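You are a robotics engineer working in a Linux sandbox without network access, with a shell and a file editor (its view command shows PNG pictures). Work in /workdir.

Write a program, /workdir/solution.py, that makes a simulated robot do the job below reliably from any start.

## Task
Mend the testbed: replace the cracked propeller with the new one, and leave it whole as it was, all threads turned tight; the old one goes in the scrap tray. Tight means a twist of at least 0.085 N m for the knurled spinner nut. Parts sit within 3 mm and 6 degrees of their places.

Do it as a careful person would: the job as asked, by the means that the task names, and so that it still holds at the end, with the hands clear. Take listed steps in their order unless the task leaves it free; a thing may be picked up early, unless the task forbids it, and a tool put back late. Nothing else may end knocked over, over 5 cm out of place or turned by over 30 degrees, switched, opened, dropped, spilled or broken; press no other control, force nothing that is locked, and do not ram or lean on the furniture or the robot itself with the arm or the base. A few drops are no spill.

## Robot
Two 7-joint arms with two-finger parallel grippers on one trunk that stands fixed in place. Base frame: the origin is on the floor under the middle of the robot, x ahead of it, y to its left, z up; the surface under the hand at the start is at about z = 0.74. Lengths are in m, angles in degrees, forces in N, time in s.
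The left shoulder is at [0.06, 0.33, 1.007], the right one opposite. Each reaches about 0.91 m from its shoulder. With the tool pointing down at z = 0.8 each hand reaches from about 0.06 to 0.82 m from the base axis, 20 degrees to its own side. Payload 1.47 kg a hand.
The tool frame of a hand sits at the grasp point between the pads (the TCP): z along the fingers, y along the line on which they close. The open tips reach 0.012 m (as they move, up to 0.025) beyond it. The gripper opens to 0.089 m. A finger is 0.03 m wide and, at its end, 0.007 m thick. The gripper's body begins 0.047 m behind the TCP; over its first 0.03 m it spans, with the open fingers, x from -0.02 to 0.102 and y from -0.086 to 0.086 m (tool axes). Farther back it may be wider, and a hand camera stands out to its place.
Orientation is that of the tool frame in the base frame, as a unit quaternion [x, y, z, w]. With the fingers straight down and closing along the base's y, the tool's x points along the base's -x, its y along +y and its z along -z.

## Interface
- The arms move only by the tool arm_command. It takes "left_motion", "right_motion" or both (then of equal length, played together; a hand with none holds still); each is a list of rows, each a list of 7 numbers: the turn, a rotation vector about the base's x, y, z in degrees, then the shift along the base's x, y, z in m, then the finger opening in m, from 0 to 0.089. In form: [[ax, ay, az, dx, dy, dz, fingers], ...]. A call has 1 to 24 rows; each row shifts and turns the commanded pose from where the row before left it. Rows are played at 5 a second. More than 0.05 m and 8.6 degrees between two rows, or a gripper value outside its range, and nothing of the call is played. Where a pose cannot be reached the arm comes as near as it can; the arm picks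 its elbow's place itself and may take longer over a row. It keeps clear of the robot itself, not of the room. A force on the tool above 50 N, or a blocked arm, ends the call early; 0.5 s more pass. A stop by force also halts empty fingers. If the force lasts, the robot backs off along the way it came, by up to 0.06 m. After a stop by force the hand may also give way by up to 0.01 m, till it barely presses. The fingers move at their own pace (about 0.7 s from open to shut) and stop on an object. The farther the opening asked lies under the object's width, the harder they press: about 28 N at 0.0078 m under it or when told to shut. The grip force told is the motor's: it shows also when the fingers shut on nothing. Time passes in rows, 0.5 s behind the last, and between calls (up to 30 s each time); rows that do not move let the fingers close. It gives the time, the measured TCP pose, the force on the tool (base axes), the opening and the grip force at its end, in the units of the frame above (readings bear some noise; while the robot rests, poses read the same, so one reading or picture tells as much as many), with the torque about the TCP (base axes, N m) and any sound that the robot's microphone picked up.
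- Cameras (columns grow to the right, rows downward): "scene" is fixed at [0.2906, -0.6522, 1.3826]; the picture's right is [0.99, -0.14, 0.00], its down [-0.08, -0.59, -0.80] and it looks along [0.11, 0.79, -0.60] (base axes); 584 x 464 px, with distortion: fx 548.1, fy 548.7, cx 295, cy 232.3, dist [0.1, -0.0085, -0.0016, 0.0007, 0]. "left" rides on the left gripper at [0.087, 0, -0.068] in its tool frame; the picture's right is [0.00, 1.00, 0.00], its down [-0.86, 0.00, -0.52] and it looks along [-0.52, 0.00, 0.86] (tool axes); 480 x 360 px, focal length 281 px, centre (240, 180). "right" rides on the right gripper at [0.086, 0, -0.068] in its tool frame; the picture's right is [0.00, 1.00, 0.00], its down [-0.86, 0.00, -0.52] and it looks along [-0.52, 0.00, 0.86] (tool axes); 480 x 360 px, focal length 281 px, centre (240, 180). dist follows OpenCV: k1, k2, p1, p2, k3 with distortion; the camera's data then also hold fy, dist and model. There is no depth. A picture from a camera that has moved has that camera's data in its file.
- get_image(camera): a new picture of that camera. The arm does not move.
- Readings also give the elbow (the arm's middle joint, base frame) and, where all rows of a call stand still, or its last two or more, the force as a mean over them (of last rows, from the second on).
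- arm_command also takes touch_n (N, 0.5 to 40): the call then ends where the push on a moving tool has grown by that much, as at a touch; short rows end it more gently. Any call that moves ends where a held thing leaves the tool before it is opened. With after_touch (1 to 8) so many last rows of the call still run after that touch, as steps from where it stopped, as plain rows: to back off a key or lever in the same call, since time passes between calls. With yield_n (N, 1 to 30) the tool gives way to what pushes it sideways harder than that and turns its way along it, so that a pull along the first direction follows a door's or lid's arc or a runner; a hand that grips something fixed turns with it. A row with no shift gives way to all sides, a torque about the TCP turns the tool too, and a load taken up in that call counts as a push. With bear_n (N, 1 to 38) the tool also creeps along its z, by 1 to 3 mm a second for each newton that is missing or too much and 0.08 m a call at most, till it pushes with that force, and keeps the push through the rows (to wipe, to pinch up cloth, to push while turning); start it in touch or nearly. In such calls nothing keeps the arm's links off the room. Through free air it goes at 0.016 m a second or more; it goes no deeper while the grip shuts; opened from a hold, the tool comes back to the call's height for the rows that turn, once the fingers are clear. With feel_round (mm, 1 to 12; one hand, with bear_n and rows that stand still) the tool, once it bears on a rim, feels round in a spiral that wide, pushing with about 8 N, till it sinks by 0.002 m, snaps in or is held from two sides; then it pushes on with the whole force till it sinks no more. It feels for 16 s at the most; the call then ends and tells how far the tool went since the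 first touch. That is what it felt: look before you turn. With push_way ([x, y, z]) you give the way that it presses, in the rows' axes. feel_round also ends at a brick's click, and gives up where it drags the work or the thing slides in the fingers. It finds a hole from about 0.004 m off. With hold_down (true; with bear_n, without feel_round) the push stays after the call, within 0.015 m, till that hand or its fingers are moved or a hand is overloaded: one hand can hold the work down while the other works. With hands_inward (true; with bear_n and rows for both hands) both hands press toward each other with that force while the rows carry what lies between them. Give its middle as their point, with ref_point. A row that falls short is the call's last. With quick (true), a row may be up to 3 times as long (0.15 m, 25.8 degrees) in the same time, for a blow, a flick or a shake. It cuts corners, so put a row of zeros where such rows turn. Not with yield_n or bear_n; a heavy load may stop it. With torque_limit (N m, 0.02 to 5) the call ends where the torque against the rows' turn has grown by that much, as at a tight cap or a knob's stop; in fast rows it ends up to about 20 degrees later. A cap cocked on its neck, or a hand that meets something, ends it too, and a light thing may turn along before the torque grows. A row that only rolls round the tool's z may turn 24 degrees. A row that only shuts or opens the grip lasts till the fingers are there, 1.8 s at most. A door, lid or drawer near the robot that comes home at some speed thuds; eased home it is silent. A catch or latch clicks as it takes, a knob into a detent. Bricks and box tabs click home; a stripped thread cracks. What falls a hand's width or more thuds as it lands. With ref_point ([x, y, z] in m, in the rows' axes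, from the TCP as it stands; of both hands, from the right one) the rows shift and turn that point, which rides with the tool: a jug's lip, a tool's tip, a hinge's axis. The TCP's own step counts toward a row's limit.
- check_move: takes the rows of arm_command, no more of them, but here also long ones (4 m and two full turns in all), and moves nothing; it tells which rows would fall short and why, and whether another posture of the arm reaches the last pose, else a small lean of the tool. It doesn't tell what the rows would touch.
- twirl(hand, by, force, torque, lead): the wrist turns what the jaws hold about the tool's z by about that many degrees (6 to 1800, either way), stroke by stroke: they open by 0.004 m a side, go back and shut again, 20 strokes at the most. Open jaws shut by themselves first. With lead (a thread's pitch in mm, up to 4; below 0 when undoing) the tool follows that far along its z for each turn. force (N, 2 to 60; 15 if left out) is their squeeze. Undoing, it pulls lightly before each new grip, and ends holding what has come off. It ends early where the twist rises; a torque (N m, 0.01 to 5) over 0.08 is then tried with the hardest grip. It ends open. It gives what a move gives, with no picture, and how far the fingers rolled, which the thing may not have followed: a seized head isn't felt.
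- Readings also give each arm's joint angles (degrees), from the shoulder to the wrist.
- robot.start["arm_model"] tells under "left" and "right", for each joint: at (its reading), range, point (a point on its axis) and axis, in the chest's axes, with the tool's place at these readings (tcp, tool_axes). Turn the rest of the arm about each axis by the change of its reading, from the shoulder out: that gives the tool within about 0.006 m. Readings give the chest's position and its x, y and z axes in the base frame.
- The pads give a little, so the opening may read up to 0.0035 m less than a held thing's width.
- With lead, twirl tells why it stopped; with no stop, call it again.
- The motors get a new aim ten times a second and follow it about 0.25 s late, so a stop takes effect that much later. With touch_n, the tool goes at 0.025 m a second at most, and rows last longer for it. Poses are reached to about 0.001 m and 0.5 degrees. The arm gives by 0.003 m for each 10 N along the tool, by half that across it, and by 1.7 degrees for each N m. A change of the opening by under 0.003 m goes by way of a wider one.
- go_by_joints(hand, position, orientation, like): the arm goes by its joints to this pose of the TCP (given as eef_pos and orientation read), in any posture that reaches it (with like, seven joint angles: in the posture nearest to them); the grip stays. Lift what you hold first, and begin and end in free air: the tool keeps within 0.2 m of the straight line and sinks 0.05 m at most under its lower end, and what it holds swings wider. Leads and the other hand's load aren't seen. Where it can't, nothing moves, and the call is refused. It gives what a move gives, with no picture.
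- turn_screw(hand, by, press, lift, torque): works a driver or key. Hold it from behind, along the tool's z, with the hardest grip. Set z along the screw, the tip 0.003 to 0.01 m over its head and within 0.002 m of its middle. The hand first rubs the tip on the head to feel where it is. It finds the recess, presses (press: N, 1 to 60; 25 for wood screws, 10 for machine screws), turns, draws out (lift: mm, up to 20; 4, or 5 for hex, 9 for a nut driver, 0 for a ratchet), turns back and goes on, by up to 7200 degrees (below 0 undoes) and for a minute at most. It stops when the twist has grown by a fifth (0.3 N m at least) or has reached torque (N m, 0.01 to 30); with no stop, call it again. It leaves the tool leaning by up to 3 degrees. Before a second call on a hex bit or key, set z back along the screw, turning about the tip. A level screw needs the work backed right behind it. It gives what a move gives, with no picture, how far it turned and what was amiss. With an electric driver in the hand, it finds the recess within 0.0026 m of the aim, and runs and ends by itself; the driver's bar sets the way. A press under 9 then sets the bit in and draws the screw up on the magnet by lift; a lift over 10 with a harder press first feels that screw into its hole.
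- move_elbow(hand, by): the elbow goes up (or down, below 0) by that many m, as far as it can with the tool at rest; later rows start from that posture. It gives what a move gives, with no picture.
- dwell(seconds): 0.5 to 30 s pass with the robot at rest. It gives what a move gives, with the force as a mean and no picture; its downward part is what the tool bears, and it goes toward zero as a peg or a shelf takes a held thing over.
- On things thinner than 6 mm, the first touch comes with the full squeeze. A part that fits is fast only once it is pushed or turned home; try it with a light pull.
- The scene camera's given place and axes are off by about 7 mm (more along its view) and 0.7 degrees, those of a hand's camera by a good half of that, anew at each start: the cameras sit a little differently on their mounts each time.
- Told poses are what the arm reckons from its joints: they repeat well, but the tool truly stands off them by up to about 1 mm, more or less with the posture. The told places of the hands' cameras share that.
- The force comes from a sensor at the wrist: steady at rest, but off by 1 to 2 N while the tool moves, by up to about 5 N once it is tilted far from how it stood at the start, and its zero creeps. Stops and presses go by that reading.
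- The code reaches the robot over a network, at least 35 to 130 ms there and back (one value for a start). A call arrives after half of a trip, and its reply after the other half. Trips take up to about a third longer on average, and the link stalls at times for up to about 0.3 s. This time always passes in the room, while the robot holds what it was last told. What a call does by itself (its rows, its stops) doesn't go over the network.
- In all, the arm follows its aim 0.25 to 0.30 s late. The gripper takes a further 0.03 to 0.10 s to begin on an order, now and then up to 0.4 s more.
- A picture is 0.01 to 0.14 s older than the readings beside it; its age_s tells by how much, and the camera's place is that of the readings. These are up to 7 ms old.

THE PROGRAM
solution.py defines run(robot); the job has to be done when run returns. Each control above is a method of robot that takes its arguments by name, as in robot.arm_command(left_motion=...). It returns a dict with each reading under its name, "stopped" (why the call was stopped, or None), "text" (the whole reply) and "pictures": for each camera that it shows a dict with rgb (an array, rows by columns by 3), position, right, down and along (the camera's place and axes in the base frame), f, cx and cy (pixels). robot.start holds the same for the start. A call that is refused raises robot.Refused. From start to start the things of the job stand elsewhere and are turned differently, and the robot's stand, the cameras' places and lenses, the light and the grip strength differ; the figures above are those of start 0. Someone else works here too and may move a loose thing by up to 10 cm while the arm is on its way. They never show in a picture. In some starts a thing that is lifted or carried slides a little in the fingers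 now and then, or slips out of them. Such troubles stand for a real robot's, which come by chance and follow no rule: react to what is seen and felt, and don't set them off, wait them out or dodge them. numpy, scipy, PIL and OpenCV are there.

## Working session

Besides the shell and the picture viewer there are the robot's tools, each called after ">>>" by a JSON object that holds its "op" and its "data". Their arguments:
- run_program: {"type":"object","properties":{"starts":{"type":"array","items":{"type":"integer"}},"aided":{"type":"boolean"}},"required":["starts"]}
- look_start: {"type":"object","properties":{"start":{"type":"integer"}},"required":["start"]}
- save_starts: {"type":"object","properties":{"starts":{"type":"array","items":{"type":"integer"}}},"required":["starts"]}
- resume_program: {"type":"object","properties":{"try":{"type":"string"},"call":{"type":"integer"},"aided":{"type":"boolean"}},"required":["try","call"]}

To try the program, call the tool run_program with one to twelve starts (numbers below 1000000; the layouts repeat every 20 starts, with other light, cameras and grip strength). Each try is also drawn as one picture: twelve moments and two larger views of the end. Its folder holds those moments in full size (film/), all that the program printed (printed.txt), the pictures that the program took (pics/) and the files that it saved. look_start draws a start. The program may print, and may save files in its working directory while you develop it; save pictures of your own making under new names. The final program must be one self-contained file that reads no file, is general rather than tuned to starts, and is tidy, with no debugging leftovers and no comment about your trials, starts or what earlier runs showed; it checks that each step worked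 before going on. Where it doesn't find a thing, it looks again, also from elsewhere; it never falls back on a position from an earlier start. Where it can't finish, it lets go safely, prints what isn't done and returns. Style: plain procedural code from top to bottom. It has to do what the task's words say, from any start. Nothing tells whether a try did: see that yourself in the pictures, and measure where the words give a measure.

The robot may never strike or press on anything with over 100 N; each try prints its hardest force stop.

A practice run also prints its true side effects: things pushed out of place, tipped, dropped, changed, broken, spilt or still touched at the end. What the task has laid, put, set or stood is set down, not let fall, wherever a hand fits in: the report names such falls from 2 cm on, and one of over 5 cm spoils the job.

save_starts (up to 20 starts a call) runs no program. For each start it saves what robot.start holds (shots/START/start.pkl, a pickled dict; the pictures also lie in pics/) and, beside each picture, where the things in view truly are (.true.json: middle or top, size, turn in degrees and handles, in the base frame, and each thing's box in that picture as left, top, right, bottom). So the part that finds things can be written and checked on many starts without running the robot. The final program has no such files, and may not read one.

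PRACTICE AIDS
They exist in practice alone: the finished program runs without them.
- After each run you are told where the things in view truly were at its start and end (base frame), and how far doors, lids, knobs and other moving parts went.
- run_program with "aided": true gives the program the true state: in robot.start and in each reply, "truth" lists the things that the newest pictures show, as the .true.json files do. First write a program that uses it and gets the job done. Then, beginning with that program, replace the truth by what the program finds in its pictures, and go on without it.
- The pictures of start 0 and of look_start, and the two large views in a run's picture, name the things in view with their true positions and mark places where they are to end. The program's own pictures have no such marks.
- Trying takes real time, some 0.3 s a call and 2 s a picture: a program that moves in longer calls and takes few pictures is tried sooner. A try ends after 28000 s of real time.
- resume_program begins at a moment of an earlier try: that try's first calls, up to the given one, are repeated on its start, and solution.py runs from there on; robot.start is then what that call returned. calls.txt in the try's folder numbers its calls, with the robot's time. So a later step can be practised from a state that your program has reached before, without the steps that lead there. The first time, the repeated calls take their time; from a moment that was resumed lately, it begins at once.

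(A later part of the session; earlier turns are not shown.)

```bash
cd /workdir/dev; cat see.py
```

```text
"""Replace the cracked propeller of the motor testbed.

The left hand handles guard, nut and washer, the right hand the propellers. Things are found in the
hand cameras by laying their known outlines on the edges of a picture. Poses are 4 x 4 matrices in
the base frame, lengths are in m and angles in degrees; a part's origin is the middle of its foot.
"""
from itertools import product
from types import SimpleNamespace

import cv2
import numpy as np
from numpy.linalg import inv, norm
from scipy.ndimage import gaussian_filter1d
from scipy.optimize import least_squares
from scipy.spatial.transform import Rotation


class Mishap(Exception):
    """A step did not work and may be tried again."""


class Defeat(Exception):
    """The job cannot be finished."""


# ---------------------------------------------------------------- geometry

def nudge(step):
    """The pose given by a shift and a rotation vector."""
    pose = np.eye(4)
    pose[:3, :3] = cv2.Rodrigues(np.radians(np.array(step[3:6], float)))[0]
    pose[:3, 3] = step[:3]
    return pose


def frame(x=0.0, y=0.0, z=0.0, yaw=0.0):
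    return nudge([x, y, z, 0, 0, yaw])


def difference(start, goal):
    """Shift and rotation vector, in the outer frame's axes, that lead from one pose to another."""
    turn = Rotation.from_matrix(goal[:3, :3] @ start[:3, :3].T)
    return goal[:3, 3] - start[:3, 3], turn.as_rotvec(degrees=True)


def mean_pose(poses):
    return poses[0] @ nudge(np.mean([np.r_[difference(np.eye(4), inv(poses[0]) @ pose)] for pose in poses], 0))


def apply(pose, points):
    return points @ pose[:3, :3].T + pose[:3, 3]


def heading(pose):
    return np.degrees(np.arctan2(pose[1, 0], pose[0, 0]))


def tilt(pose):
    return np.degrees(np.arccos(np.clip(pose[2, 2], -1, 1)))


def roll(pose):
    return np.degrees(np.arctan2(pose[2, 1], pose[2, 2]))


def apart(one, other):
    return norm(one[:2, 3] - other[:2, 3])


def wrap(angle, period):
    return (angle + period / 2) % period - period / 2


def at_height(pose, z):
    return frame(z=z - pose[2, 3]) @ pose


def ring(radius, z, x=0.0, y=0.0):
    turn = np.linspace(0, 2 * np.pi, 41)
    return np.c_[x + radius * np.cos(turn), y + radius * np.sin(turn), np.full(41, z)]


def rim(length, width, z, x=0.0, y=0.0):
    circle = np.c_[np.cos(np.arange(0, 2 * np.pi, 0.03)), np.sin(np.arange(0, 2 * np.pi, 0.03))]
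    square = circle / np.abs(circle).max(1, keepdims=True)
    return np.c_[square * [length / 2, width / 2] + [x, y], np.full(len(square), z)]


def turned(*profile):
    return np.vstack([ring(radius, z) for radius, z in profile])


def slab(length, width, radius, *levels):
    return np.vstack([ring(radius, z, i * (length / 2 - radius), j * (width / 2 - radius))
                      for z in levels for i in (-1, 1) for j in (-1, 1)])


# ---------------------------------------------------------------- the things
# A shape is a convex body with the colour weights that are higher inside it (SHINY: any), or a wire with None.
# level: height of the coloured body; period: the turn that leaves a thing alike; proof: the least
# agreement with a picture that counts as seen; floors: what it may stand on; grip: TCP over the
# foot; width, opening: its own and the fingers' there; home: height of its foot on the testbed;
# bulk: points that the hand must keep clear of; toppled: its pose when it has fallen over; wish,
# room: where it is best put down, from the testbed's axis, and the half axes of the oval it needs there.

TABLE, PLATE_TOP, TRAY_FLOOR, BLOCK_TOP, PIN_TOP, SHAFT_TOP = 0.74, 0.75, 0.744, 0.752, 0.803, 0.826
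PLATE_WIDTH, WIRE_RADIUS, WIDEST, BLADE_GRIP, BLADE_TWIST = 0.1888, 0.0012, 0.089, 0.038, 19
ROUND = 1
PALE, SHINY = np.ones(3) / 3, np.zeros(3)
DOWN = np.diag([-1.0, 1, -1, 1])


def tint(hue):
    return np.cos(np.radians(hue - np.array([0, 120, 240])))


def propeller(name, hue, floor):
    blade = np.array([[9, 5.1, 7.4], [18, 7.7, 8], [30, 10.4, 8.4], [45, 9.8, 7.7], [60, 7.9, 7], [70, 5, 6.6],
                      [75.9, 1.6, 5.6], [75.9, -1.5, 5.4], [70, -4.2, 4.4], [60, -5.3, 4.2], [45, -6.1, 3],
                      [30, -6.3, 1.7], [9, -3.5, 2.1]]) / 1000
    return SimpleNamespace(name=name, hue=hue, level=0.0045, period=180, proof=0.38, floors=(TABLE, floor),
                           grip=0.0265, width=0.0144, opening=0.032, home=0.802, bulk=rim(0.152, 0.02, 0.009),
                           wish=frame(-0.11, -0.2), room=(0.036, 0.09),
                           shapes=[(blade, tint(hue)), (blade * [-1, -1, 1], tint(hue))])


FINGERS = [(np.array([(x, side * y, z) for x in (-0.015, 0.015) for y in (0.0463, 0.052) for z in (0, 0.0101)]
                     + [(x, side * 0.044, z) for x in (-0.0135, 0.0135) for z in (-0.02, 0.0095)]), -PALE)
           for side in (-1, 1)]
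WIRES = ([ring(0.043, 0.0605), ring(0.07, 0.0605), ring(0.092, 0.042), ring(0.092, 0.022)]
         + [apply(frame(yaw=yaw), np.array([[0.02, 0, 0.0607], [0.081, 0, 0.0607], [0.094, 0, 0.045]]))
            for yaw in range(0, 360, 45)])
EYELETS = [(ring(0.0052, 0.0017, x, y), None) for x in (-0.063, 0.063) for y in (-0.063, 0.063)]
HUB = turned((0.0072, 0), (0.0072, 0.009))
KNOB = turned((0.012, 0.0646), (0.012, 0.0794), (0.0112, 0.0813), (0.0093, 0.0821))
SPINNER = turned((0.0087, 0.0008), (0.0088, 0.011), (0.0073, 0.016), (0.0052, 0.019), (0.0019, 0.0226))
TROUGH = np.vstack([slab(0.185, 0.08, 0.0085, 0), slab(0.19, 0.085, 0.0085, 0.0218)])

FIXTURES = np.vstack([rim(PLATE_WIDTH, PLATE_WIDTH, 0.01), ring(0.018, 0.06), ring(0.003, 0.086),
                      rim(0.024, 0.052, 0.035, 0, 0.042), rim(0.03, 0.026, 0.02, 0.035, -0.032)]
                     + [ring(0.006, 0.063, x, y) for x in (-0.063, 0.063) for y in (-0.063, 0.063)])
CAGE = np.vstack(WIRES + [KNOB] + [wire for wire, _ in EYELETS])

PLATE = SimpleNamespace(name="testbed", hue=-141, level=0.01, period=90, proof=0.3,
                        shapes=[(slab(PLATE_WIDTH, PLATE_WIDTH, 0.01, 0.0011, 0.01), tint(-141) - PALE / 2)])
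TRAY = SimpleNamespace(name="scrap tray", hue=0, level=0.02, period=180, proof=0.4, floors=(TABLE,),
                       bulk=rim(0.19, 0.085, 0.022), shapes=[(TROUGH, tint(0))])
GUARD = SimpleNamespace(name="guard", hue=18, level=0.073, period=90, proof=0.3, floors=(TABLE,),
                        grip=0.089, width=0.024, opening=0.05, home=0.792, bulk=CAGE,
                        wish=frame(0.02, 0.215), room=(0.098, 0.098),
                        shapes=[(KNOB, tint(18))] + [(wire, None) for wire in WIRES] + EYELETS)
NUT = SimpleNamespace(name="nut", hue=-97, level=0.009, period=ROUND, proof=0.48, floors=(TABLE,),
                      grip=0.0275, width=0.0175, opening=0.034, home=0.819, bulk=SPINNER,
                      wish=frame(-0.14, 0.05), room=(0.037, 0.037), toppled=nudge([0.014, 0, 0.0088, 0, -90, 0]),
                      shapes=[(SPINNER, tint(-97))])
WASHER = SimpleNamespace(name="washer", hue=None, level=0.0082, period=ROUND, proof=0.82, floors=(TABLE,),
                         grip=0.027, width=0.018, opening=0.032, home=0.811, bulk=ring(0.009, 0.0082),
                         wish=frame(-0.14, 0.05), room=(0.037, 0.037), toppled=nudge([0.011, 0, 0.009, 0, -90, 0]),
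                         shapes=[(ring(0.009, 0.0082), SHINY), (ring(0.0027, 0.0082), -PALE)])
OLD = propeller("cracked propeller", 47, TRAY_FLOOR)
NEW = propeller("new propeller", 125, BLOCK_TOP)
BLOCK = SimpleNamespace(name="block under the new propeller", bulk=ring(0.016, -0.007))
LOOSE = (TRAY, BLOCK, GUARD, NUT, WASHER, OLD, NEW)


# ---------------------------------------------------------------- pictures

def balance(rgb):
    """Colours as multiples of the table's, which is the commonest pale colour."""
    some = rgb[::3, ::3].reshape(-1, 3) + 1.0
    cast = np.log(some[:, [0, 2]] / some[:, [1]])
    count, reds, blues = np.histogram2d(*cast.T, 50, [[-0.4, 0.6], [-0.7, 0.3]], weights=some.min(1) ** 2)
    i, j = np.unravel_index(cv2.GaussianBlur(count, (0, 0), 1).argmax(), count.shape)
    table = norm(cast - [reds[i] + 0.01, blues[j] + 0.01], axis=1) < 0.08
    return (rgb / np.percentile(some[table], 75, axis=0)).astype(np.float32)


def make_view(picture, correction):
    told = np.eye(4)
    told[:3, :3] = Rotation.from_matrix(np.array([picture[k] for k in ("right", "down", "along")]).T).as_matrix()
    told[:3, 3] = picture["position"]
    return SimpleNamespace(rgb=balance(picture["rgb"]), told=told, camera=told @ correction, f=picture["f"],
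                           centre=np.array([picture["cx"], picture["cy"]]) - 0.5)


def pixels(view, points):
    """Where points, given in the camera's frame, lie in the picture."""
    return points[..., :2] / np.maximum(points[..., 2:], 0.01) * view.f + view.centre


def plan(view, around, z, span, cell):
    """The picture laid onto a level square: the cells' places and colours, black where out of view."""
    offsets = np.arange(-span, span, cell)
    x, y = np.meshgrid(around[0, 3] + offsets, around[1, 3] + offsets)
    places = np.dstack([x, y, np.full_like(x, z)])
    grid = pixels(view, apply(inv(view.camera), places)).clip(-9, 9999).astype(np.float32)
    return places, cv2.remap(view.rgb, grid, None, cv2.INTER_LINEAR)


def chroma(rgb):
    """Hue and saturation."""
    colour = rgb @ tint(0) + 1j * (rgb @ tint(90))
    return np.angle(colour, deg=True), np.abs(colour) / (rgb.max(-1) + 0.05)


def contour(view, shapes, pose):
    """Points on the outlines and wires, their normals in the picture and their colour weights."""
    points, normals, weights = [], [], []
    for corners, weight in shapes:
        flat = pixels(view, apply(pose, corners))
        if weight is not None:
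            order = cv2.convexHull(flat.astype(np.float32), returnPoints=False)[:, 0]
            order = np.r_[order, order[0]]
            corners, flat = corners[order], flat[order]
        sides = np.diff(flat, axis=0)
        run = np.r_[0, np.cumsum(norm(sides, axis=1))]
        marks = np.linspace(0, run[-1], int(np.clip(run[-1] / 3, 16, 150)), endpoint=False) + 0.3
        index = np.clip(np.searchsorted(run, marks) - 1, 0, len(sides) - 1)
        points.append(np.column_stack([np.interp(marks, run, column) for column in corners.T]))
        normals.append(sides[index, ::-1] * [1, -1] / np.diff(run)[index, None].clip(1e-9))
        weights.append(np.tile(np.full(3, np.nan) if weight is None else weight, (len(marks), 1)))
    return np.vstack(points), np.vstack(normals), np.vstack(weights)


def match(view, shapes, pose, reach):
    """For each contour point the clearest edge or wire within reach (pixels), and how clear it is (0 to 1)."""
    points, normals, weights = contour(view, shapes, pose)
    depth, flat = apply(pose, points)[:, 2:], pixels(view, apply(pose, points))
    along = np.arange(-reach - 8, reach + 8.1, 0.5)
    grid = (flat[:, None] + along[:, None] * normals[:, None]).clip(-9, 9999).astype(np.float32)
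    profile = cv2.remap(view.rgb, grid, None, cv2.INTER_LINEAR, borderMode=cv2.BORDER_REPLICATE)
    slope = gaussian_filter1d(profile, 1.6, axis=1, order=1)
    rows, middle = np.arange(len(flat))[:, None], np.flatnonzero(np.abs(along) <= reach + 0.5)
    half = np.rint(2 * WIRE_RADIUS * view.f / depth.clip(0.06)).astype(int).clip(3, 12)
    change = norm(slope, axis=2)
    wire = np.minimum(change[rows, middle - half], change[rows, middle + half])
    edge = -np.einsum("ntc,nc->nt", slope[:, middle], weights)
    response = np.select([np.isnan(weights[:, :1]), weights.any(1)[:, None]], [wire, edge], change[:, middle] / 1.7)
    best = response[:, 1:-1].argmax(1)
    before, peak, after = response[rows, best[:, None] + np.arange(3)].T
    best = best + np.clip((after - before) / np.maximum(4 * peak - 2 * before - 2 * after, 1e-9), -0.5, 0.5)
    in_view = (np.abs(flat - view.centre) < view.centre - 3).all(1)
    return points, normals, flat, best / 2 - reach, np.clip(40 * peak - 0.2, 0, 1) * in_view


def solve(terms, spread, reaches):
    """The parameters, of the given prior spread, that lay each (view, shapes, placing) on its edges."""
    free = np.diag(spread)[:, np.array(spread) > 0]
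    scaled = np.zeros(free.shape[1])
    for reach in reaches:
        matches = [match(view, shapes, placing(free @ scaled), reach) for view, shapes, placing in terms]

        def misses(trial):
            costs = [trial]
            for (view, _, placing), (points, normals, flat, offset, clear) in zip(terms, matches):
                moved = pixels(view, apply(placing(free @ trial), points)) - flat
                miss = ((moved * normals).sum(1) - offset) * 4 / reach
                costs.append(np.sign(miss) * np.sqrt(clear * np.log1p(miss ** 2)))
            return np.concatenate(costs)

        scaled = least_squares(misses, scaled, max_nfev=8).x
    return free @ scaled


def agreement(view, shapes, pose):
    """The share of the contour that lies on a clear edge or wire."""
    *_, offset, clear = match(view, shapes, inv(view.camera) @ pose, 3)
    return np.mean(clear * np.exp(-(offset / 1.5) ** 2))


def fit(view, shapes, guesses, spread, reaches=(6, 3, 2)):
    """Refine each guess within the spread (in the part's axes); the best pose and its agreement."""
    poses = []
    for guess in guesses:
        seen = inv(view.camera) @ guess
        poses.append(guess @ nudge(solve([(view, shapes, lambda step: seen @ nudge(step))], spread, reaches)))
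    shares = [agreement(view, shapes, pose) for pose in poses]
    return poses[np.argmax(shares)], max(shares)


def spot(view, part, around, z, span):
    """Rough poses of the likeliest patches, by colour and footprint, for a part whose foot is at z."""
    bodies = [corners for corners, weight in part.shapes if weight is not None]
    size = max(norm(corners[:, :2], axis=1).max() for corners in bodies)
    cell = 0.002 if size > 0.05 else 0.001
    places, rgb = plan(view, around, z + part.level, span + size, cell)
    hue, saturation = chroma(rgb)
    half = int(size / cell) + 6
    scores, yaws = [], range(0, part.period, 5)
    for yaw in yaws:
        prints = np.zeros((len(bodies), 2 * half + 1, 2 * half + 1), np.float32)
        for canvas, corners in zip(prints, bodies):
            outline = np.rint(apply(frame(yaw=yaw), corners)[:, :2] / cell * (0.85 if size < 0.05 else 1)) + half
            cv2.fillConvexPoly(canvas, cv2.convexHull(outline.astype(np.int32)), 1)
        if part.hue is None:
            face, hole = prints[0] - cv2.dilate(prints[1], np.ones((3, 3))), prints[1]
            pale = np.log(rgb.min(2) + 0.1)
            mean, square, centre = (cv2.filter2D(image, -1, kernel / kernel.sum())
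                                    for image, kernel in ((pale, face), (pale ** 2, face), (pale, hole)))
            scores.append(mean - centre - 2 * np.sqrt(np.abs(square - mean ** 2)) + 0.3)
        else:
            body = prints.max(0)
            rim = cv2.dilate(body, np.ones((11, 11))) - cv2.dilate(body, np.ones((5, 5)))
            coloured = (np.abs(wrap(hue - part.hue, 360)) < 13) & (saturation > 0.2)
            scores.append(cv2.filter2D(coloured.astype(np.float32), -1, body / body.sum() - rim / rim.sum()))
    best = np.max(scores, 0)
    rows, columns = np.nonzero((best == cv2.dilate(best, np.ones((half, half)))) & (best > 0.25))
    return [frame(*places[i, j, :2], z, yaws[np.argmax([score[i, j] for score in scores])])
            for i, j in sorted(zip(rows, columns), key=lambda cell: -best[cell])[:4]]
```

```bash
cd /workdir/dev; cat act.py
```

```text
from see import *
# ---------------------------------------------------------------- moving
# An arm keeps its commanded pose (aim), the part that it holds, that part's pose in the tool's frame
# (hold), the openings that show it is still there (widths) and the poses at which a grasp went wrong
# (balked). Both arms share the scene: the testbed's pose (bed), the turn of its propeller (blades),
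# where each part was last seen (places) and where the guard can be put down.
# A hand works with its camera looking outward, a quarter turn to its own side, where the wrist is free.

CRUISE, CARRY, WRIST_MIDDLE = 0.92, 0.843, 140


def make_arm(robot, scene, name, side):
    arm = SimpleNamespace(robot=robot, scene=scene, name=name, side=side, reading=robot.start, opening=WIDEST,
                          held=None, hold=None, widths=None, mark=None, mount=None, correction=np.eye(4), balked=[])
    arm.aim = measured(arm)
    return arm


def measured(arm):
    pose = frame(*arm.reading[arm.name + "_eef_pos"])
    pose[:3, :3] = Rotation.from_quat(arm.reading[arm.name + "_orientation"]).as_matrix()
    return pose


def call(arm, control, **arguments):
    """Use one of the robot's controls; why it stopped early, if it did."""
    arm.reading = getattr(arm.robot, control)(**arguments)
    return arm.reading["stopped"] or ""


def row(arm, shift, turn):
    return [float(value) for value in (*turn, *shift, arm.opening)]


def play(arm, shift, turn, count, **options):
    """Spread a shift and a turn over so many rows."""
    rows = [row(arm, np.divide(shift, count), np.divide(turn, count))] * count
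    for done in range(0, count, 24):
        stop = call(arm, "arm_command", **{arm.name + "_motion": rows[done:done + 24]}, **options)
        if stop:
            return stop
    return ""


def grip(arm, opening):
    arm.opening = opening
    play(arm, np.zeros(3), np.zeros(3), 1)


def gripping(arm):
    return arm.widths[0] < arm.reading[arm.name + "_grip_width"] < arm.widths[1]


def plumb(tool):
    """The tool's pose, swung about its closing line till it points down."""
    return frame(*tool[:3, 3], heading(tool @ frame(yaw=90)) - 90) @ DOWN


def swing(arm, tool):
    """How far the hand is turned toward its own side, counted within the wrist's range."""
    return (arm.side * heading(plumb(tool) @ DOWN) + 35) % 360 - 35


def unwind(arm, goal):
    """Roll the long way round where the short way would wind the wrist up."""
    yaw = difference(arm.aim, goal)[1][2]
    wound = arm.reading[arm.name + "_joint angles"][6] + WRIST_MIDDLE + arm.side * yaw
    turns = round((swing(arm, goal) - wound) / 360)
    if abs(yaw) > 20 and turns:
        yaw += arm.side * 360 * turns
        if play(arm, np.zeros(3), [0, 0, yaw], int(abs(yaw) / 20) + 1):
            raise Mishap("the wrist was stopped")
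        arm.aim = arm.aim @ frame(yaw=-yaw)


def move(arm, goal, pace=0.04, touch=None):
    """Go straight to a pose; with touch (N), stop at a contact and tell whether there was one."""
    unwind(arm, goal)
    shift, turn = difference(arm.aim, goal)
    count = int(max(norm(shift) / (min(pace, 0.012) if arm.held else pace), norm(turn) / 8)) + 1
    stop = play(arm, shift, turn, count, **({"touch_n": touch} if touch else {}))
    left, skew = difference(measured(arm), goal)
    if arm.held and not gripping(arm):
        raise Mishap(f"the {arm.held.name} has slipped out")
    if touch and "as much as was asked" in stop:
        arm.aim = frame(*-shift * (left @ shift) / max(shift @ shift, 1e-9)) @ goal
        return True
    if stop or norm(left) > 0.004 or norm(skew) > 2.5:
        arm.aim = measured(arm)
        raise Mishap(f"the {arm.name} hand did not get there: {stop or 'out of reach'}")
    arm.aim = goal
    return False


def ease(arm, goal, touch=8):
    """Go slowly along a way that ought to be free."""
    if move(arm, goal, pace=0.005, touch=touch):
        raise Mishap(f"the {arm.name} hand met something on its way")


def travel(arm, goal):
    """Rise clear of the work if the way is long, go across, and come down with care."""
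    shift, turn = difference(arm.aim, goal)
    far = norm(shift[:2]) > 0.01 or norm(turn) > 10
    clear = CARRY + arm.held.grip if arm.held else CRUISE
    if far and arm.aim[2, 3] < clear - 0.002:
        move(arm, at_height(arm.aim, clear), pace=0.015)
    above = at_height(goal, max(goal[2, 3], min(arm.aim[2, 3], CRUISE + 0.02)))
    if far and max(tilt(arm.aim @ DOWN), tilt(goal @ DOWN)) > 8:
        move(arm, plumb(arm.aim))
        move(arm, plumb(above))
    if above[2, 3] > goal[2, 3] + 0.002:
        move(arm, above)
        ease(arm, goal)
    else:
        move(arm, goal)


def outward(arm, place, z, back=0.0):
    """The tool's pose at a height over a place, drawn back so that the camera sees more of it."""
    return frame(*place[:2, 3], z, 90 * arm.side) @ frame(x=-back) @ DOWN


def withdraw(arm):
    travel(arm, frame(0.28, arm.side * 0.48, 1.08, arm.side * 140) @ DOWN)


def clearance(arm, part, tool):
    """How near fingers and hand, in this pose, come to the testbed and to the other things."""
    places = arm.scene.places
    points = [apply(places[other.name], other.bulk) for other in LOOSE if other is not part and other.name in places]
    x, y, z = apply(inv(tool), np.vstack(points + [apply(arm.scene.bed, FIXTURES)])).T
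    fingers = np.max([abs(x) - 0.015, abs(y) - part.opening / 2 - 0.02 + z / 2, z - 0.025], 0)
    body = np.max([-0.03 - x, x - 0.102, abs(y) - 0.086, z + 0.047], 0)
    return np.minimum(fingers, body).min()


# ---------------------------------------------------------------- looking

def look(arm):
    """A picture of the hand's camera at rest."""
    call(arm, "dwell", seconds=0.5)
    view = make_view(arm.robot.get_image(camera=arm.name)["pictures"][arm.name], arm.correction)
    if arm.mount is None:
        view.tool = measured(arm)
    else:
        view.tool = view.told @ inv(arm.mount)
        arm.aim = mean_pose([arm.aim, view.tool])
    return view


def look_from(arm, station):
    """A picture from a station, or from as near to it as the hand gets."""
    try:
        travel(arm, station)
    except Mishap:
        if arm.held and not gripping(arm):
            raise
    return look(arm)


def find_testbed(arm):
    """The testbed's rough pose, from where the hand stands or else from along the table."""
    for station in (arm.aim, frame(0.35, 0.2, 1.1) @ DOWN, frame(0.35, 0.0, 1.1) @ DOWN):
        view = look_from(arm, station)
        guesses = spot(view, PLATE, station, TABLE, 0.4)
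        if guesses:
            pose, share = fit(view, PLATE.shapes, guesses, [0.01, 0.01, 0.01, 0, 0, 5], (12, 8, 4, 2))
            if share > 0.4:
                return frame(*pose[:2, 3], TABLE, wrap(heading(pose), 90))
    raise Mishap("the testbed was not found")


def calibrate(arm):
    """Find how the hand's camera truly sits, from the open fingers and the testbed's plate."""
    arm.opening, bed = WIDEST, arm.scene.bed
    views = [look_from(arm, outward(arm, bed @ frame(x=-nearer), z, back))
             for nearer, back, z in ((0.04, 0.04, 1.0), (0.025, 0.03, 0.97), (0.01, 0.025, 0.94))]
    mount = mean_pose([inv(view.tool) @ view.told for view in views])

    def fingers(start):
        return [(view, FINGERS, lambda step: inv(mount @ start @ nudge(step))) for view in views]

    def plate(view):
        return view, PLATE.shapes, lambda step: inv(view.told @ rough @ nudge(step)) @ bed @ frame(*step[6:])

    rough = nudge(solve(fingers(np.eye(4)), [0.005, 0.005, 0.008, 0, 0, 0], (20, 20, 12, 6, 3)))
    views[0].camera = views[0].told @ rough
    bed, _ = fit(views[0], PLATE.shapes, [bed], [0.01, 0.01, 0, 0, 0, 5], (12, 8, 4))
    step = solve(fingers(rough) + [plate(view) for view in views],
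                 [0.003] * 3 + [0.4] * 3 + [0.005, 0.005, 0.0002, 2], (6, 4, 3, 2, 2))
    correction, bed = rough @ nudge(step), bed @ frame(*step[6:])
    views[0].camera = views[0].told @ correction
    if min(agreement(views[0], PLATE.shapes, bed), agreement(views[0], FINGERS, views[0].told @ inv(mount))) < 0.2:
        raise Mishap(f"the {arm.name} camera could not be calibrated")
    arm.mount, arm.correction, arm.scene.bed = mount, correction, at_height(bed, TABLE)


def find_axis(arm, view):
    """Place the testbed anew, as the arm's error changes with its posture."""
    pose, share = fit(view, PLATE.shapes, [arm.scene.bed], [0.002, 0.002, 0.0002, 0, 0, 0.3], (4, 2, 2))
    if share > PLATE.proof and apart(pose, arm.scene.bed) < 0.002:
        arm.scene.bed = at_height(pose, TABLE)


def seat(arm, part):
    """Where a part belongs on the testbed."""
    return at_height(arm.scene.bed, part.home) @ frame(yaw=arm.scene.blades if part in (OLD, NEW) else 90)


def sits(arm, part, pose):
    error = inv(seat(arm, part)) @ pose
    return norm(error[:3, 3]) < 0.003 and tilt(error) < 4 and abs(wrap(heading(error), part.period)) < 4


def mounted(arm, pose):
    return apart(pose, arm.scene.bed) < 0.015 and pose[2, 3] > PLATE_TOP + 0.02


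def lying(pose):
    return 45 < tilt(pose) < 110


def footing(part, pose):
    """The level pose under a part that stands or lies."""
    return pose @ inv(part.toppled) if tilt(pose) > 45 else pose


def floors(arm, part, pose):
    """The heights at which a part may stand in this place."""
    x, y = (inv(arm.scene.bed) @ pose)[:2, 3]
    offset = max(abs(x), abs(y))
    if offset > PLATE_WIDTH / 2:
        return part.floors if np.hypot(x, y) < (0.3 if part.period == ROUND else 0.45) else ()
    return () if part is TRAY else (part.home,) if offset < 0.015 else (PLATE_TOP,)


def moved(shapes, pose):
    return [(apply(pose, corners), weight) for corners, weight in shapes]


def refine_small(arm, view, part, guess):
    """The pose near a guess that suits a round part best: on the shaft, on its foot or on its side."""
    if mounted(arm, guess):
        heights = [frame(z=lift) @ seat(arm, part) for lift in (0, 0.004, 0.008, 0.012)]
        pose, share = fit(view, part.shapes[:1], heights, [0.0002, 0.0002, 0.003, 0, 0, 0])
        hidden_hole = 0.15 if part is WASHER else 0
        return seat(arm, part) if sits(arm, part, pose) else pose, share + hidden_hole
    if lying(guess):
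        guess = guess @ frame(z=part.level) @ frame(x=-part.toppled[2, 3]) @ nudge([0, 0, 0, 0, 90, 0])
    pose, share = fit(view, part.shapes, [guess], [0.003, 0.003, 0, 0, 0, 0])
    middle = frame(x=part.level - part.toppled[0, 3]) @ part.toppled
    turns = [guess @ frame(yaw=yaw) for yaw in range(0, 360, 30)]
    fallen, fallen_share = fit(view, moved(part.shapes, middle), turns, [0.003, 0.003, 0, 0, 0, 15])
    return (fallen @ middle, fallen_share) if fallen_share > share + 0.05 else (pose, share)


def refine_guard(view, guess):
    """The guard's pose, level or aslant: its knob gives the place, its rings the tilt, its spokes the turn."""
    def best(shapes, poses):
        return sorted(poses, key=lambda pose: -agreement(view, shapes, pose))

    pivot, rings = frame(z=GUARD.level), GUARD.shapes[:5]
    knob = frame(*(guess @ pivot)[:3, 3])
    knob, share = fit(view, moved(rings[:1], inv(pivot)), [knob], [0.02] * 3 + [0] * 3, (8, 4, 2))
    if share < 0.5:
        return guess, 0
    tilts = [knob @ nudge([0, 0, 0, *turn, 0]) @ inv(pivot) for turn in product(range(-30, 31, 6), repeat=2)]
    pose, _ = fit(view, rings, best(rings, tilts)[:4], [0.005] * 3 + [5, 5, 0], (8, 5, 3, 2))
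    pose = best(GUARD.shapes, [pose @ frame(yaw=yaw) for yaw in range(45)])[0]
    pose, share = fit(view, GUARD.shapes, [pose], [0.003] * 3 + [2, 2, 3])
    return best(EYELETS, [pose, pose @ frame(yaw=45)])[0], share


def refine_fallen(view, part, guess):
    """The pose of a propeller that may be aslant, upside down or on its side. There it looks alike either
    way up, but it can rest only with its top leaning upward."""
    pivot = frame(z=part.level)
    middle = frame(*(guess @ pivot)[:3, 3], heading(guess))
    tilts = [middle @ nudge([0, 0, 0, 0, pitch, 0]) @ nudge([0, 0, 0, turn, 0, 0])
             for pitch, turn in product((-14, 0, 14), (0, 80, 180, -80))]
    shapes = moved(part.shapes + [(HUB, tint(part.hue))], inv(pivot))
    pose, share = fit(view, shapes, tilts, [0.01] * 3 + [15, 10, 5], (12, 8, 5, 3, 2))
    return pose @ nudge([0, 0, 0, 180 if 95 < tilt(pose) < 125 else 0, 0, 0]) @ inv(pivot), share


def refine_long(view, part, guess):
    """The pose of the tray or a propeller: level, unless a fallen one suits clearly better."""
    pose, share = fit(view, part.shapes, [guess], [0.003, 0.003, 0.0005, 0.5, 0.5, 3])
    if part is not TRAY:
        fallen, fallen_share = refine_fallen(view, part, guess)
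        if fallen_share - 0.05 > share and tilt(fallen) > 6:
            return fallen, fallen_share - 0.05
    return pose, share


def find(arm, view, part, around, span):
    """The pose of a part that lies free near the given one, or None if it is not seen."""
    def refine(guess):
        if part.period == ROUND:
            return refine_small(arm, view, part, guess)
        return refine_guard(view, guess) if part is GUARD else refine_long(view, part, guess)

    if apart(view.tool, arm.scene.bed) < 0.03:
        find_axis(arm, view)
    pose, share = refine(around)
    if part.period == 180 or share < max(part.proof, 0.45):
        heights = part.floors + (() if part is TRAY else (PLATE_TOP, part.home))
        others = [refine(guess) for z in heights for guess in spot(view, part, around, z, span)
                  if z in floors(arm, part, guess)]
        pose, share = max([(pose, share)] + others, key=lambda found: found[1])
    return pose if share >= part.proof else None


def pressed(pose, blade):
    """The pose to which the pads roll a propeller, till its hub (0) or a blade (1, -1) lies flat on them."""
    turn = wrap(90 - roll(pose) - blade * BLADE_TWIST, 180) if blade else -roll(pose)
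    return pose @ frame(z=NEW.level) @ nudge([0, 0, 0, turn, 0, 0]) @ frame(z=-NEW.level)


def facing(arm, yaw, period):
    """Of the turns that are alike, the one at which the wrist is most free."""
    return arm.side * (100 + wrap(arm.side * yaw - 100, period))


def approach(arm, part, pose):
    """The pose at a part's foot over which the hand had best take it. Where room is short, a round part
    is taken off its middle or askew, a propeller by a blade; so is one that is not upright."""
    def merit(way):
        level, drawback = way
        tool = level @ frame(z=part.grip) @ DOWN
        tried = any(apart(tool, other) < 0.02 and norm(difference(tool, other)[1]) < 40 for other in arm.balked)
        room = min(clearance(arm, part, tool), 0.008)
        return room - drawback - 0.006 * tried - 5e-6 * abs(swing(arm, tool) - 90) - (not 10 < swing(arm, tool) < 275)

    if part in (TRAY, GUARD):
        yaw = facing(arm, heading(pose), part.period)
        return pose @ frame(yaw=yaw - heading(pose)) if tilt(pose) > 6 else frame(*pose[:3, 3], yaw)
< truncated lines 339-398 >
..._hand(view, part, hold):
    """A part's pose in the tool's frame, allowing for a slide from the given one, and its agreement."""
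    if part.period == ROUND:
        slides, spread = [frame(z=z) for z in (0, -0.004, 0.004)], [0, 0, 0.003, 0, 0, 0]
    else:
        steps = np.diag([0.005, 0, 0.005, 0, 5, 5])[[0, 2, 4, 5]]
        slides = [frame(z=0.012) @ nudge(step) @ frame(z=-0.012) for step in (np.zeros(6), *steps, *-steps)]
        spread = [0.003, 0.001, 0.003, 0.5, 3, 3]
    pose, share = fit(view, part.shapes, [view.tool @ slide @ hold for slide in slides], spread, (8, 5, 3, 2))
    return inv(view.tool) @ pose, share


def check_hold(arm, view):
    """Follow a slide of the held part; whether its pose is known. A small round one shows only that it slid."""
    hold, share = in_hand(view, arm.held, arm.hold)
    if arm.held.period == ROUND:
        return abs(hold[2, 3] - arm.mark[2, 3]) < 0.002
    if share > arm.held.proof:
        arm.hold = hold
    return share > arm.held.proof


def free_spots(arm, part):
    """Places where the table is bare enough for a part, the nearest to the wished one first."""
    wish, radius = arm.scene.bed @ part.wish, max(part.room)
    for less, (back, aside) in product((0, 0.009), ((0, 0), (-0.06, 0), (0.06, 0), (0, -0.06), (0, 0.06))):
        view = look_from(arm, outward(arm, wish @ frame(x=aside), TABLE + 0.06 + 2 * radius, radius / 2 + back))
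        places, rgb = plan(view, wish, TABLE, radius + 0.12, 0.002)
        shade = np.log(cv2.GaussianBlur(rgb.mean(2), (0, 0), 0.8) + 0.02)
        bare = (chroma(cv2.blur(rgb, (3, 3)))[1] < 0.2) & (shade > -1.2) & (norm(np.gradient(shade), axis=0) < 0.07)
        oval = cv2.getStructuringElement(cv2.MORPH_ELLIPSE, [int((half - less) / 0.002) * 2 - 1 for half in part.room])
        spots = places[cv2.erode(bare.astype(np.uint8), oval, borderValue=0) > 0]
        if len(spots):
            return [frame(*spot, 90 * arm.side) for spot in spots[norm(spots - wish[:3, 3], axis=1).argsort()]]
    raise Mishap("there is no free room on the table")


# ---------------------------------------------------------------- handling

SQUEEZE, PINCHED, PITCH, TIGHT, LEAN, ROLL = 0.01, (0.0006, 0.02), 0.8, 0.15, 23, 35


def twirl(arm, by, **options):
    arm.opening = NUT.opening
    stop = call(arm, "twirl", hand=arm.name, by=by, force=20, lead=PITCH * float(np.sign(by)), **options)
    arm.aim = measured(arm)
    return stop


def unscrew(arm):
    """Undo the nut between the fingers till it comes off in them."""
    height = arm.aim[2, 3]
    for _ in range(6):
        stop = twirl(arm, -1800)
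        if "come off" in stop:
            arm.opening = NUT.width - SQUEEZE
            return
        if stop:
            raise Mishap(f"undoing the nut stopped: {stop}")
        height = min(height + 0.002, SHAFT_TOP - 0.002 + NUT.grip)
        ease(arm, at_height(arm.aim, height))
    raise Mishap("the nut does not come off")


def grasp(arm, part):
    """Take a part from wherever it lies and lift it clear."""
    arm.opening = part.opening
    pose = locate(arm, part)
    level = approach(arm, part, pose)
    if part.period != ROUND or not lying(pose):
        pose = pose @ frame(yaw=part.period * round((heading(level) - heading(pose)) / part.period))
    goal, blade = level @ frame(z=part.grip) @ DOWN, round((inv(pose) @ level)[0, 3] / BLADE_GRIP)
    hold = inv(goal) @ (pressed(pose, blade) if part in (OLD, NEW) else pose)
    travel(arm, goal @ frame(z=-0.035))
    if move(arm, goal, pace=0.004, touch=4):
        move(arm, frame(z=0.002) @ arm.aim)
    if arm.aim[2, 3] > goal[2, 3] + 0.007:
        raise Mishap(f"the fingers do not get down to the {part.name}")
    if not blade and not lying(pose):
        arm.mark, share = in_hand(look(arm), part, inv(goal) @ pose)
        if norm(arm.mark[:3, 3] - hold[:3, 3]) > 0.004 or (part.period != ROUND and share < part.proof):
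            raise Mishap(f"the {part.name} is not between the fingers")
    arm.widths = PINCHED if blade else (part.width - 0.003, part.width + 0.007)
    grip(arm, 0 if blade else part.width - SQUEEZE)
    if not gripping(arm):
        grip(arm, part.opening)
        raise Mishap(f"the fingers missed the {part.name}")
    if part is NUT and mounted(arm, pose):
        unscrew(arm)
    arm.held, arm.hold, arm.balked = part, hold, []
    del arm.scene.places[part.name]
    aslant = part.period != ROUND and tilt(pose) > 6
    ease(arm, frame(z=0.06 if aslant else 0.026 if mounted(arm, pose) else 0.015) @ arm.aim, touch=15)


def foot(arm):
    return (arm.aim @ arm.hold)[2, 3]


def release(arm, place):
    """Let go; from a pinched blade only a little, as the fingers may lean on the table."""
    part, arm.held = arm.held, None
    arm.scene.places[part.name] = place
    grip(arm, arm.reading[arm.name + "_grip_width"] + 0.009 if arm.widths is PINCHED else part.opening)


def set_down(arm, place):
    """Lower the held part till it stands in that place, and let go."""
    travel(arm, frame(z=0.03) @ place @ inv(arm.hold))
    if arm.held.period != ROUND:
        check_hold(arm, look(arm))
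    travel(arm, frame(z=0.012) @ place @ inv(arm.hold))
    touched = move(arm, frame(z=-0.012) @ place @ inv(arm.hold), pace=0.0015, touch=3)
    if not touched or foot(arm) > place[2, 3] + 0.009:
        raise Mishap(f"the {arm.held.name} did not come to rest")
    release(arm, place if tilt(place) > 55 else frame(*place[:3, 3], heading(place)))
    if arm.widths is PINCHED:
        move(arm, arm.aim @ frame(z=-0.03), pace=0.005)


def rolled(arm, by):
    """The held propeller's pose over the place where it is set down, rolled toward upright by up to that much."""
    rest = roll(DOWN @ arm.hold) - np.clip(roll(DOWN @ arm.hold), -by, by)
    return nudge([0, 0, 0.011 * min(abs(rest) / 60, 1), rest, 0, 0])


def reachable(arm, poses):
    """Of these poses for the held part, the one that leaves the leaning hand most room and is in its reach."""
    def merit(pose):
        tool = pose @ inv(arm.hold)
        return min(clearance(arm, arm.held, tool), 0.01) - 1e-5 * abs(swing(arm, tool) - 110)

    for pose in sorted(poses, key=merit, reverse=True):
        goal = pose @ inv(arm.hold)
        above = at_height(goal, arm.aim[2, 3])
        move(arm, plumb(above))
        rows = [row(arm, *difference(arm.aim, above)), row(arm, *difference(above, goal))]
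        if "every row is in reach" in arm.robot.check_move(**{arm.name + "_motion": rows})["text"]:
            return pose
    raise Mishap(f"the {arm.held.name} cannot be stood up")


def held_as(arm, pose):
    """Whether the held part lies in the fingers as it would in that pose under the hand."""
    error = inv(pose) @ frame(z=arm.held.grip) @ DOWN @ arm.hold
    return norm(error[:3, 3]) < 0.002 and tilt(error) < 5


def park(arm):
    """Put the held part on the table; one that is held on its side is leant so that it falls onto its foot."""
    place = arm.scene.guard_rest if arm.held is GUARD else free_spots(arm, arm.held)[0]
    if arm.held in (OLD, NEW):
        place = reachable(arm, [place @ frame(yaw=yaw) @ rolled(arm, ROLL) for yaw in (0, 180)])
    elif arm.held is not GUARD and held_as(arm, arm.held.toppled):
        place = reachable(arm, [place @ frame(yaw=yaw) @ nudge([0, 0, 0, 0, -LEAN, 0]) for yaw in range(-70, 181, 20)])
    elif arm.held is not GUARD:
        poses = [place @ frame(z=arm.held.grip, yaw=yaw) @ DOWN @ arm.hold for yaw in range(-70, 161, 10)]
        place = min(poses, key=lambda pose: abs(wrap(heading(footing(arm.held, pose)) - 90, 360)))
    set_down(arm, place)


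def pick(arm, part):
    """Get a part into the hand; one that goes on the shaft upright and by its middle."""
    for _ in range(5):
        if arm.held is not part:
            grasp(arm, part)
        if part in (GUARD, OLD) or held_as(arm, frame()):
            return
        park(arm)
    raise Mishap(f"the {part.name} does not stand")


def take_off(arm, part):
    """Take a part off the testbed and stand it on the table."""
    pick(arm, part)
    park(arm)
    if mounted(arm, locate(arm, part)):
        raise Mishap(f"the {part.name} is still on the testbed")


def make_room(arm, part):
    """Stand the guard elsewhere if a small part has come to lie by it or under it."""
    scene, opening = arm.scene, arm.opening
    small = [scene.places[other.name] for other in (NUT, WASHER) if other.name in scene.places]
    rest = max(scene.guard_spots, key=lambda spot: min(apart(spot, pose) for pose in small))
    gap = apart(scene.places[GUARD.name], scene.places[part.name])
    if gap < 0.125 and apart(rest, scene.places[part.name]) > gap + 0.015:
        scene.guard_rest = rest
        attempt(take_off, arm, GUARD)
        arm.opening = opening


def scrap(arm):
    """Lay the cracked propeller in the tray."""
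    pick(arm, OLD)
    set_down(arm, at_height(approach(arm, TRAY, locate(arm, TRAY)), TRAY_FLOOR) @ rolled(arm, 5))
    pose = locate(arm, OLD)
    tips = apply(inv(locate(arm, TRAY)) @ pose, np.array([[-0.076, 0, OLD.level], [0.076, 0, OLD.level]]))
    if (np.abs(tips) > TROUGH.max(0)).any():
        raise Mishap("the cracked propeller does not lie in the tray")


def taken(arm, slack):
    """Whether the held part is down on its seat; of the nut, whether its thread withstands a light pull."""
    if arm.held is NUT:
        return move(arm, frame(z=0.004) @ arm.aim, pace=0.001, touch=3)
    return gripping(arm) and foot(arm) < arm.held.home + slack


def insert(arm, part):
    """Bring a part over the shaft or the pins, line it up by sight and lower it till it bears."""
    pick(arm, part)
    for z in (CARRY, (PIN_TOP if part is GUARD else SHAFT_TOP) + 0.005):
        travel(arm, at_height(seat(arm, part), z) @ inv(arm.hold))
        view = look(arm)
        find_axis(arm, view)
        if not check_hold(arm, view):
            raise Mishap(f"the {part.name} has slid in the fingers")
    travel(arm, at_height(seat(arm, part), z) @ inv(arm.hold))
    move(arm, frame(z=-0.008) @ seat(arm, part) @ inv(arm.hold), pace=0.0015, touch=3)
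    if not taken(arm, 0.002):
        stop = play(arm, np.zeros(3), np.zeros(3), 2, bear_n=5, feel_round=4)
        arm.aim = measured(arm)
        if not taken(arm, 0.008 if "it sank" in stop else 0.003):
            raise Mishap(f"the {part.name} does not go on")
    if part is GUARD and not (check_hold(arm, look(arm)) and sits(arm, part, arm.aim @ arm.hold)):
        raise Mishap("the guard has missed its pins")


def put_on(arm, part):
    insert(arm, part)
    release(arm, seat(arm, part))
    if not sits(arm, part, locate(arm, part)):
        raise Mishap(f"the {part.name} does not sit right")


def screw_on(arm):
    """Start the nut on its thread, take it anew and turn it tight, with the fingertips over the washer."""
    insert(arm, NUT)
    arm.held, arm.scene.places[NUT.name] = None, arm.aim @ arm.hold
    twirl(arm, 360)
    if not mounted(arm, locate(arm, NUT)):
        raise Mishap("the nut did not stay on the shaft")
    goal = frame(z=0.002) @ seat(arm, NUT) @ frame(z=NUT.grip) @ DOWN
    travel(arm, goal)
    for _ in range(5):
        stop = twirl(arm, 1800, torque=TIGHT)
        if stop:
            break
        ease(arm, at_height(arm.aim, goal[2, 3]))
    if not sits(arm, NUT, locate(arm, NUT)) or "rose to the torque" not in stop:
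        raise Mishap("the nut is not down and tight")


# ---------------------------------------------------------------- the job

def recover(arm):
    """After a mishap get clear of the work. A part that is caught is let go; one that is free is
    parked, so as to grip it anew."""
    call(arm, "dwell", seconds=2)
    arm.aim, part = measured(arm), arm.held
    if part and not gripping(arm):
        arm.held = None
    if not arm.held:
        grip(arm, max(arm.opening, part.opening if part else NUT.opening))
    if arm.aim[2, 3] < CRUISE and move(arm, frame(z=0.025) @ arm.aim, pace=0.002, touch=7) and arm.held:
        release(arm, arm.aim @ arm.hold)
    if arm.held:
        park(arm)


def attempt(step, arm, *arguments):
    """Do a step, and do it again after a mishap."""
    for tries in range(10):
        try:
            if tries:
                recover(arm)
            return step(arm, *arguments)
        except (Mishap, arm.robot.Refused) as mishap:
            print(f"Mishap: {mishap}")
            if not arm.held:
                arm.balked.append(arm.aim)
    raise Defeat("a step failed again and again")


def let_go(arm):
    """Put down what the hand still holds, and take the hand away."""
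    if arm.held:
        park(arm)
    withdraw(arm)


def give_up(arm):
    """Leave the hand empty and clear; a part that finds no place is lowered till it rests on something."""
    try:
        attempt(let_go, arm)
    except Defeat:
        if arm.held:
            play(arm, [0, 0, TABLE - arm.aim[2, 3]], np.zeros(3), 24, touch_n=3)
        grip(arm, WIDEST / 2)
        play(arm, [0, 0, 0.1], np.zeros(3), 24, touch_n=8)


def run(robot):
    scene = SimpleNamespace(bed=None, blades=-90, places={}, guard_rest=None, guard_spots=[])
    left, right = make_arm(robot, scene, "left", 1), make_arm(robot, scene, "right", -1)
    to_do = ["take off guard, nut and washer", "lay the cracked propeller in the tray",
             "fit the new propeller, the washer and the nut", "fit the guard"]
    try:
        attempt(withdraw, right)
        scene.bed = attempt(find_testbed, left)
        attempt(calibrate, left)
        scene.blades = wrap(heading(inv(scene.bed) @ attempt(search, left, OLD, 1)) + 90, 180) - 90
        scene.places = {part.name: seat(left, part) for part in (GUARD, NUT, WASHER, OLD)}
        scene.guard_spots = attempt(free_spots, left, GUARD)
        scene.guard_rest = scene.guard_spots[0]
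        for part in (GUARD, NUT, WASHER):
            attempt(take_off, left, part)
        attempt(withdraw, left)
        to_do.pop(0)

        attempt(calibrate, right)
        scene.places[BLOCK.name] = attempt(locate, right, NEW)
        attempt(locate, right, TRAY)
        attempt(scrap, right)
        to_do.pop(0)

        for tries in range(3):
            if tries:
                attempt(take_off, left, NUT)
                attempt(take_off, left, WASHER)
                attempt(withdraw, left)
            attempt(put_on, right, NEW)
            attempt(withdraw, right)
            attempt(put_on, left, WASHER)
            attempt(screw_on, left)
            if sits(left, NEW, attempt(locate, left, NEW)):
                break
        else:
            raise Defeat("the new propeller does not stay in line")
        to_do.pop(0)

        attempt(put_on, left, GUARD)
        to_do = ["take the hand away"]
        attempt(withdraw, left)
        print("The testbed is mended.")
    except Defeat as defeat:
        print(f"Stopped: {defeat}. Not done: {'; '.join(to_do)}.")
        give_up(left)
        give_up(right)
```

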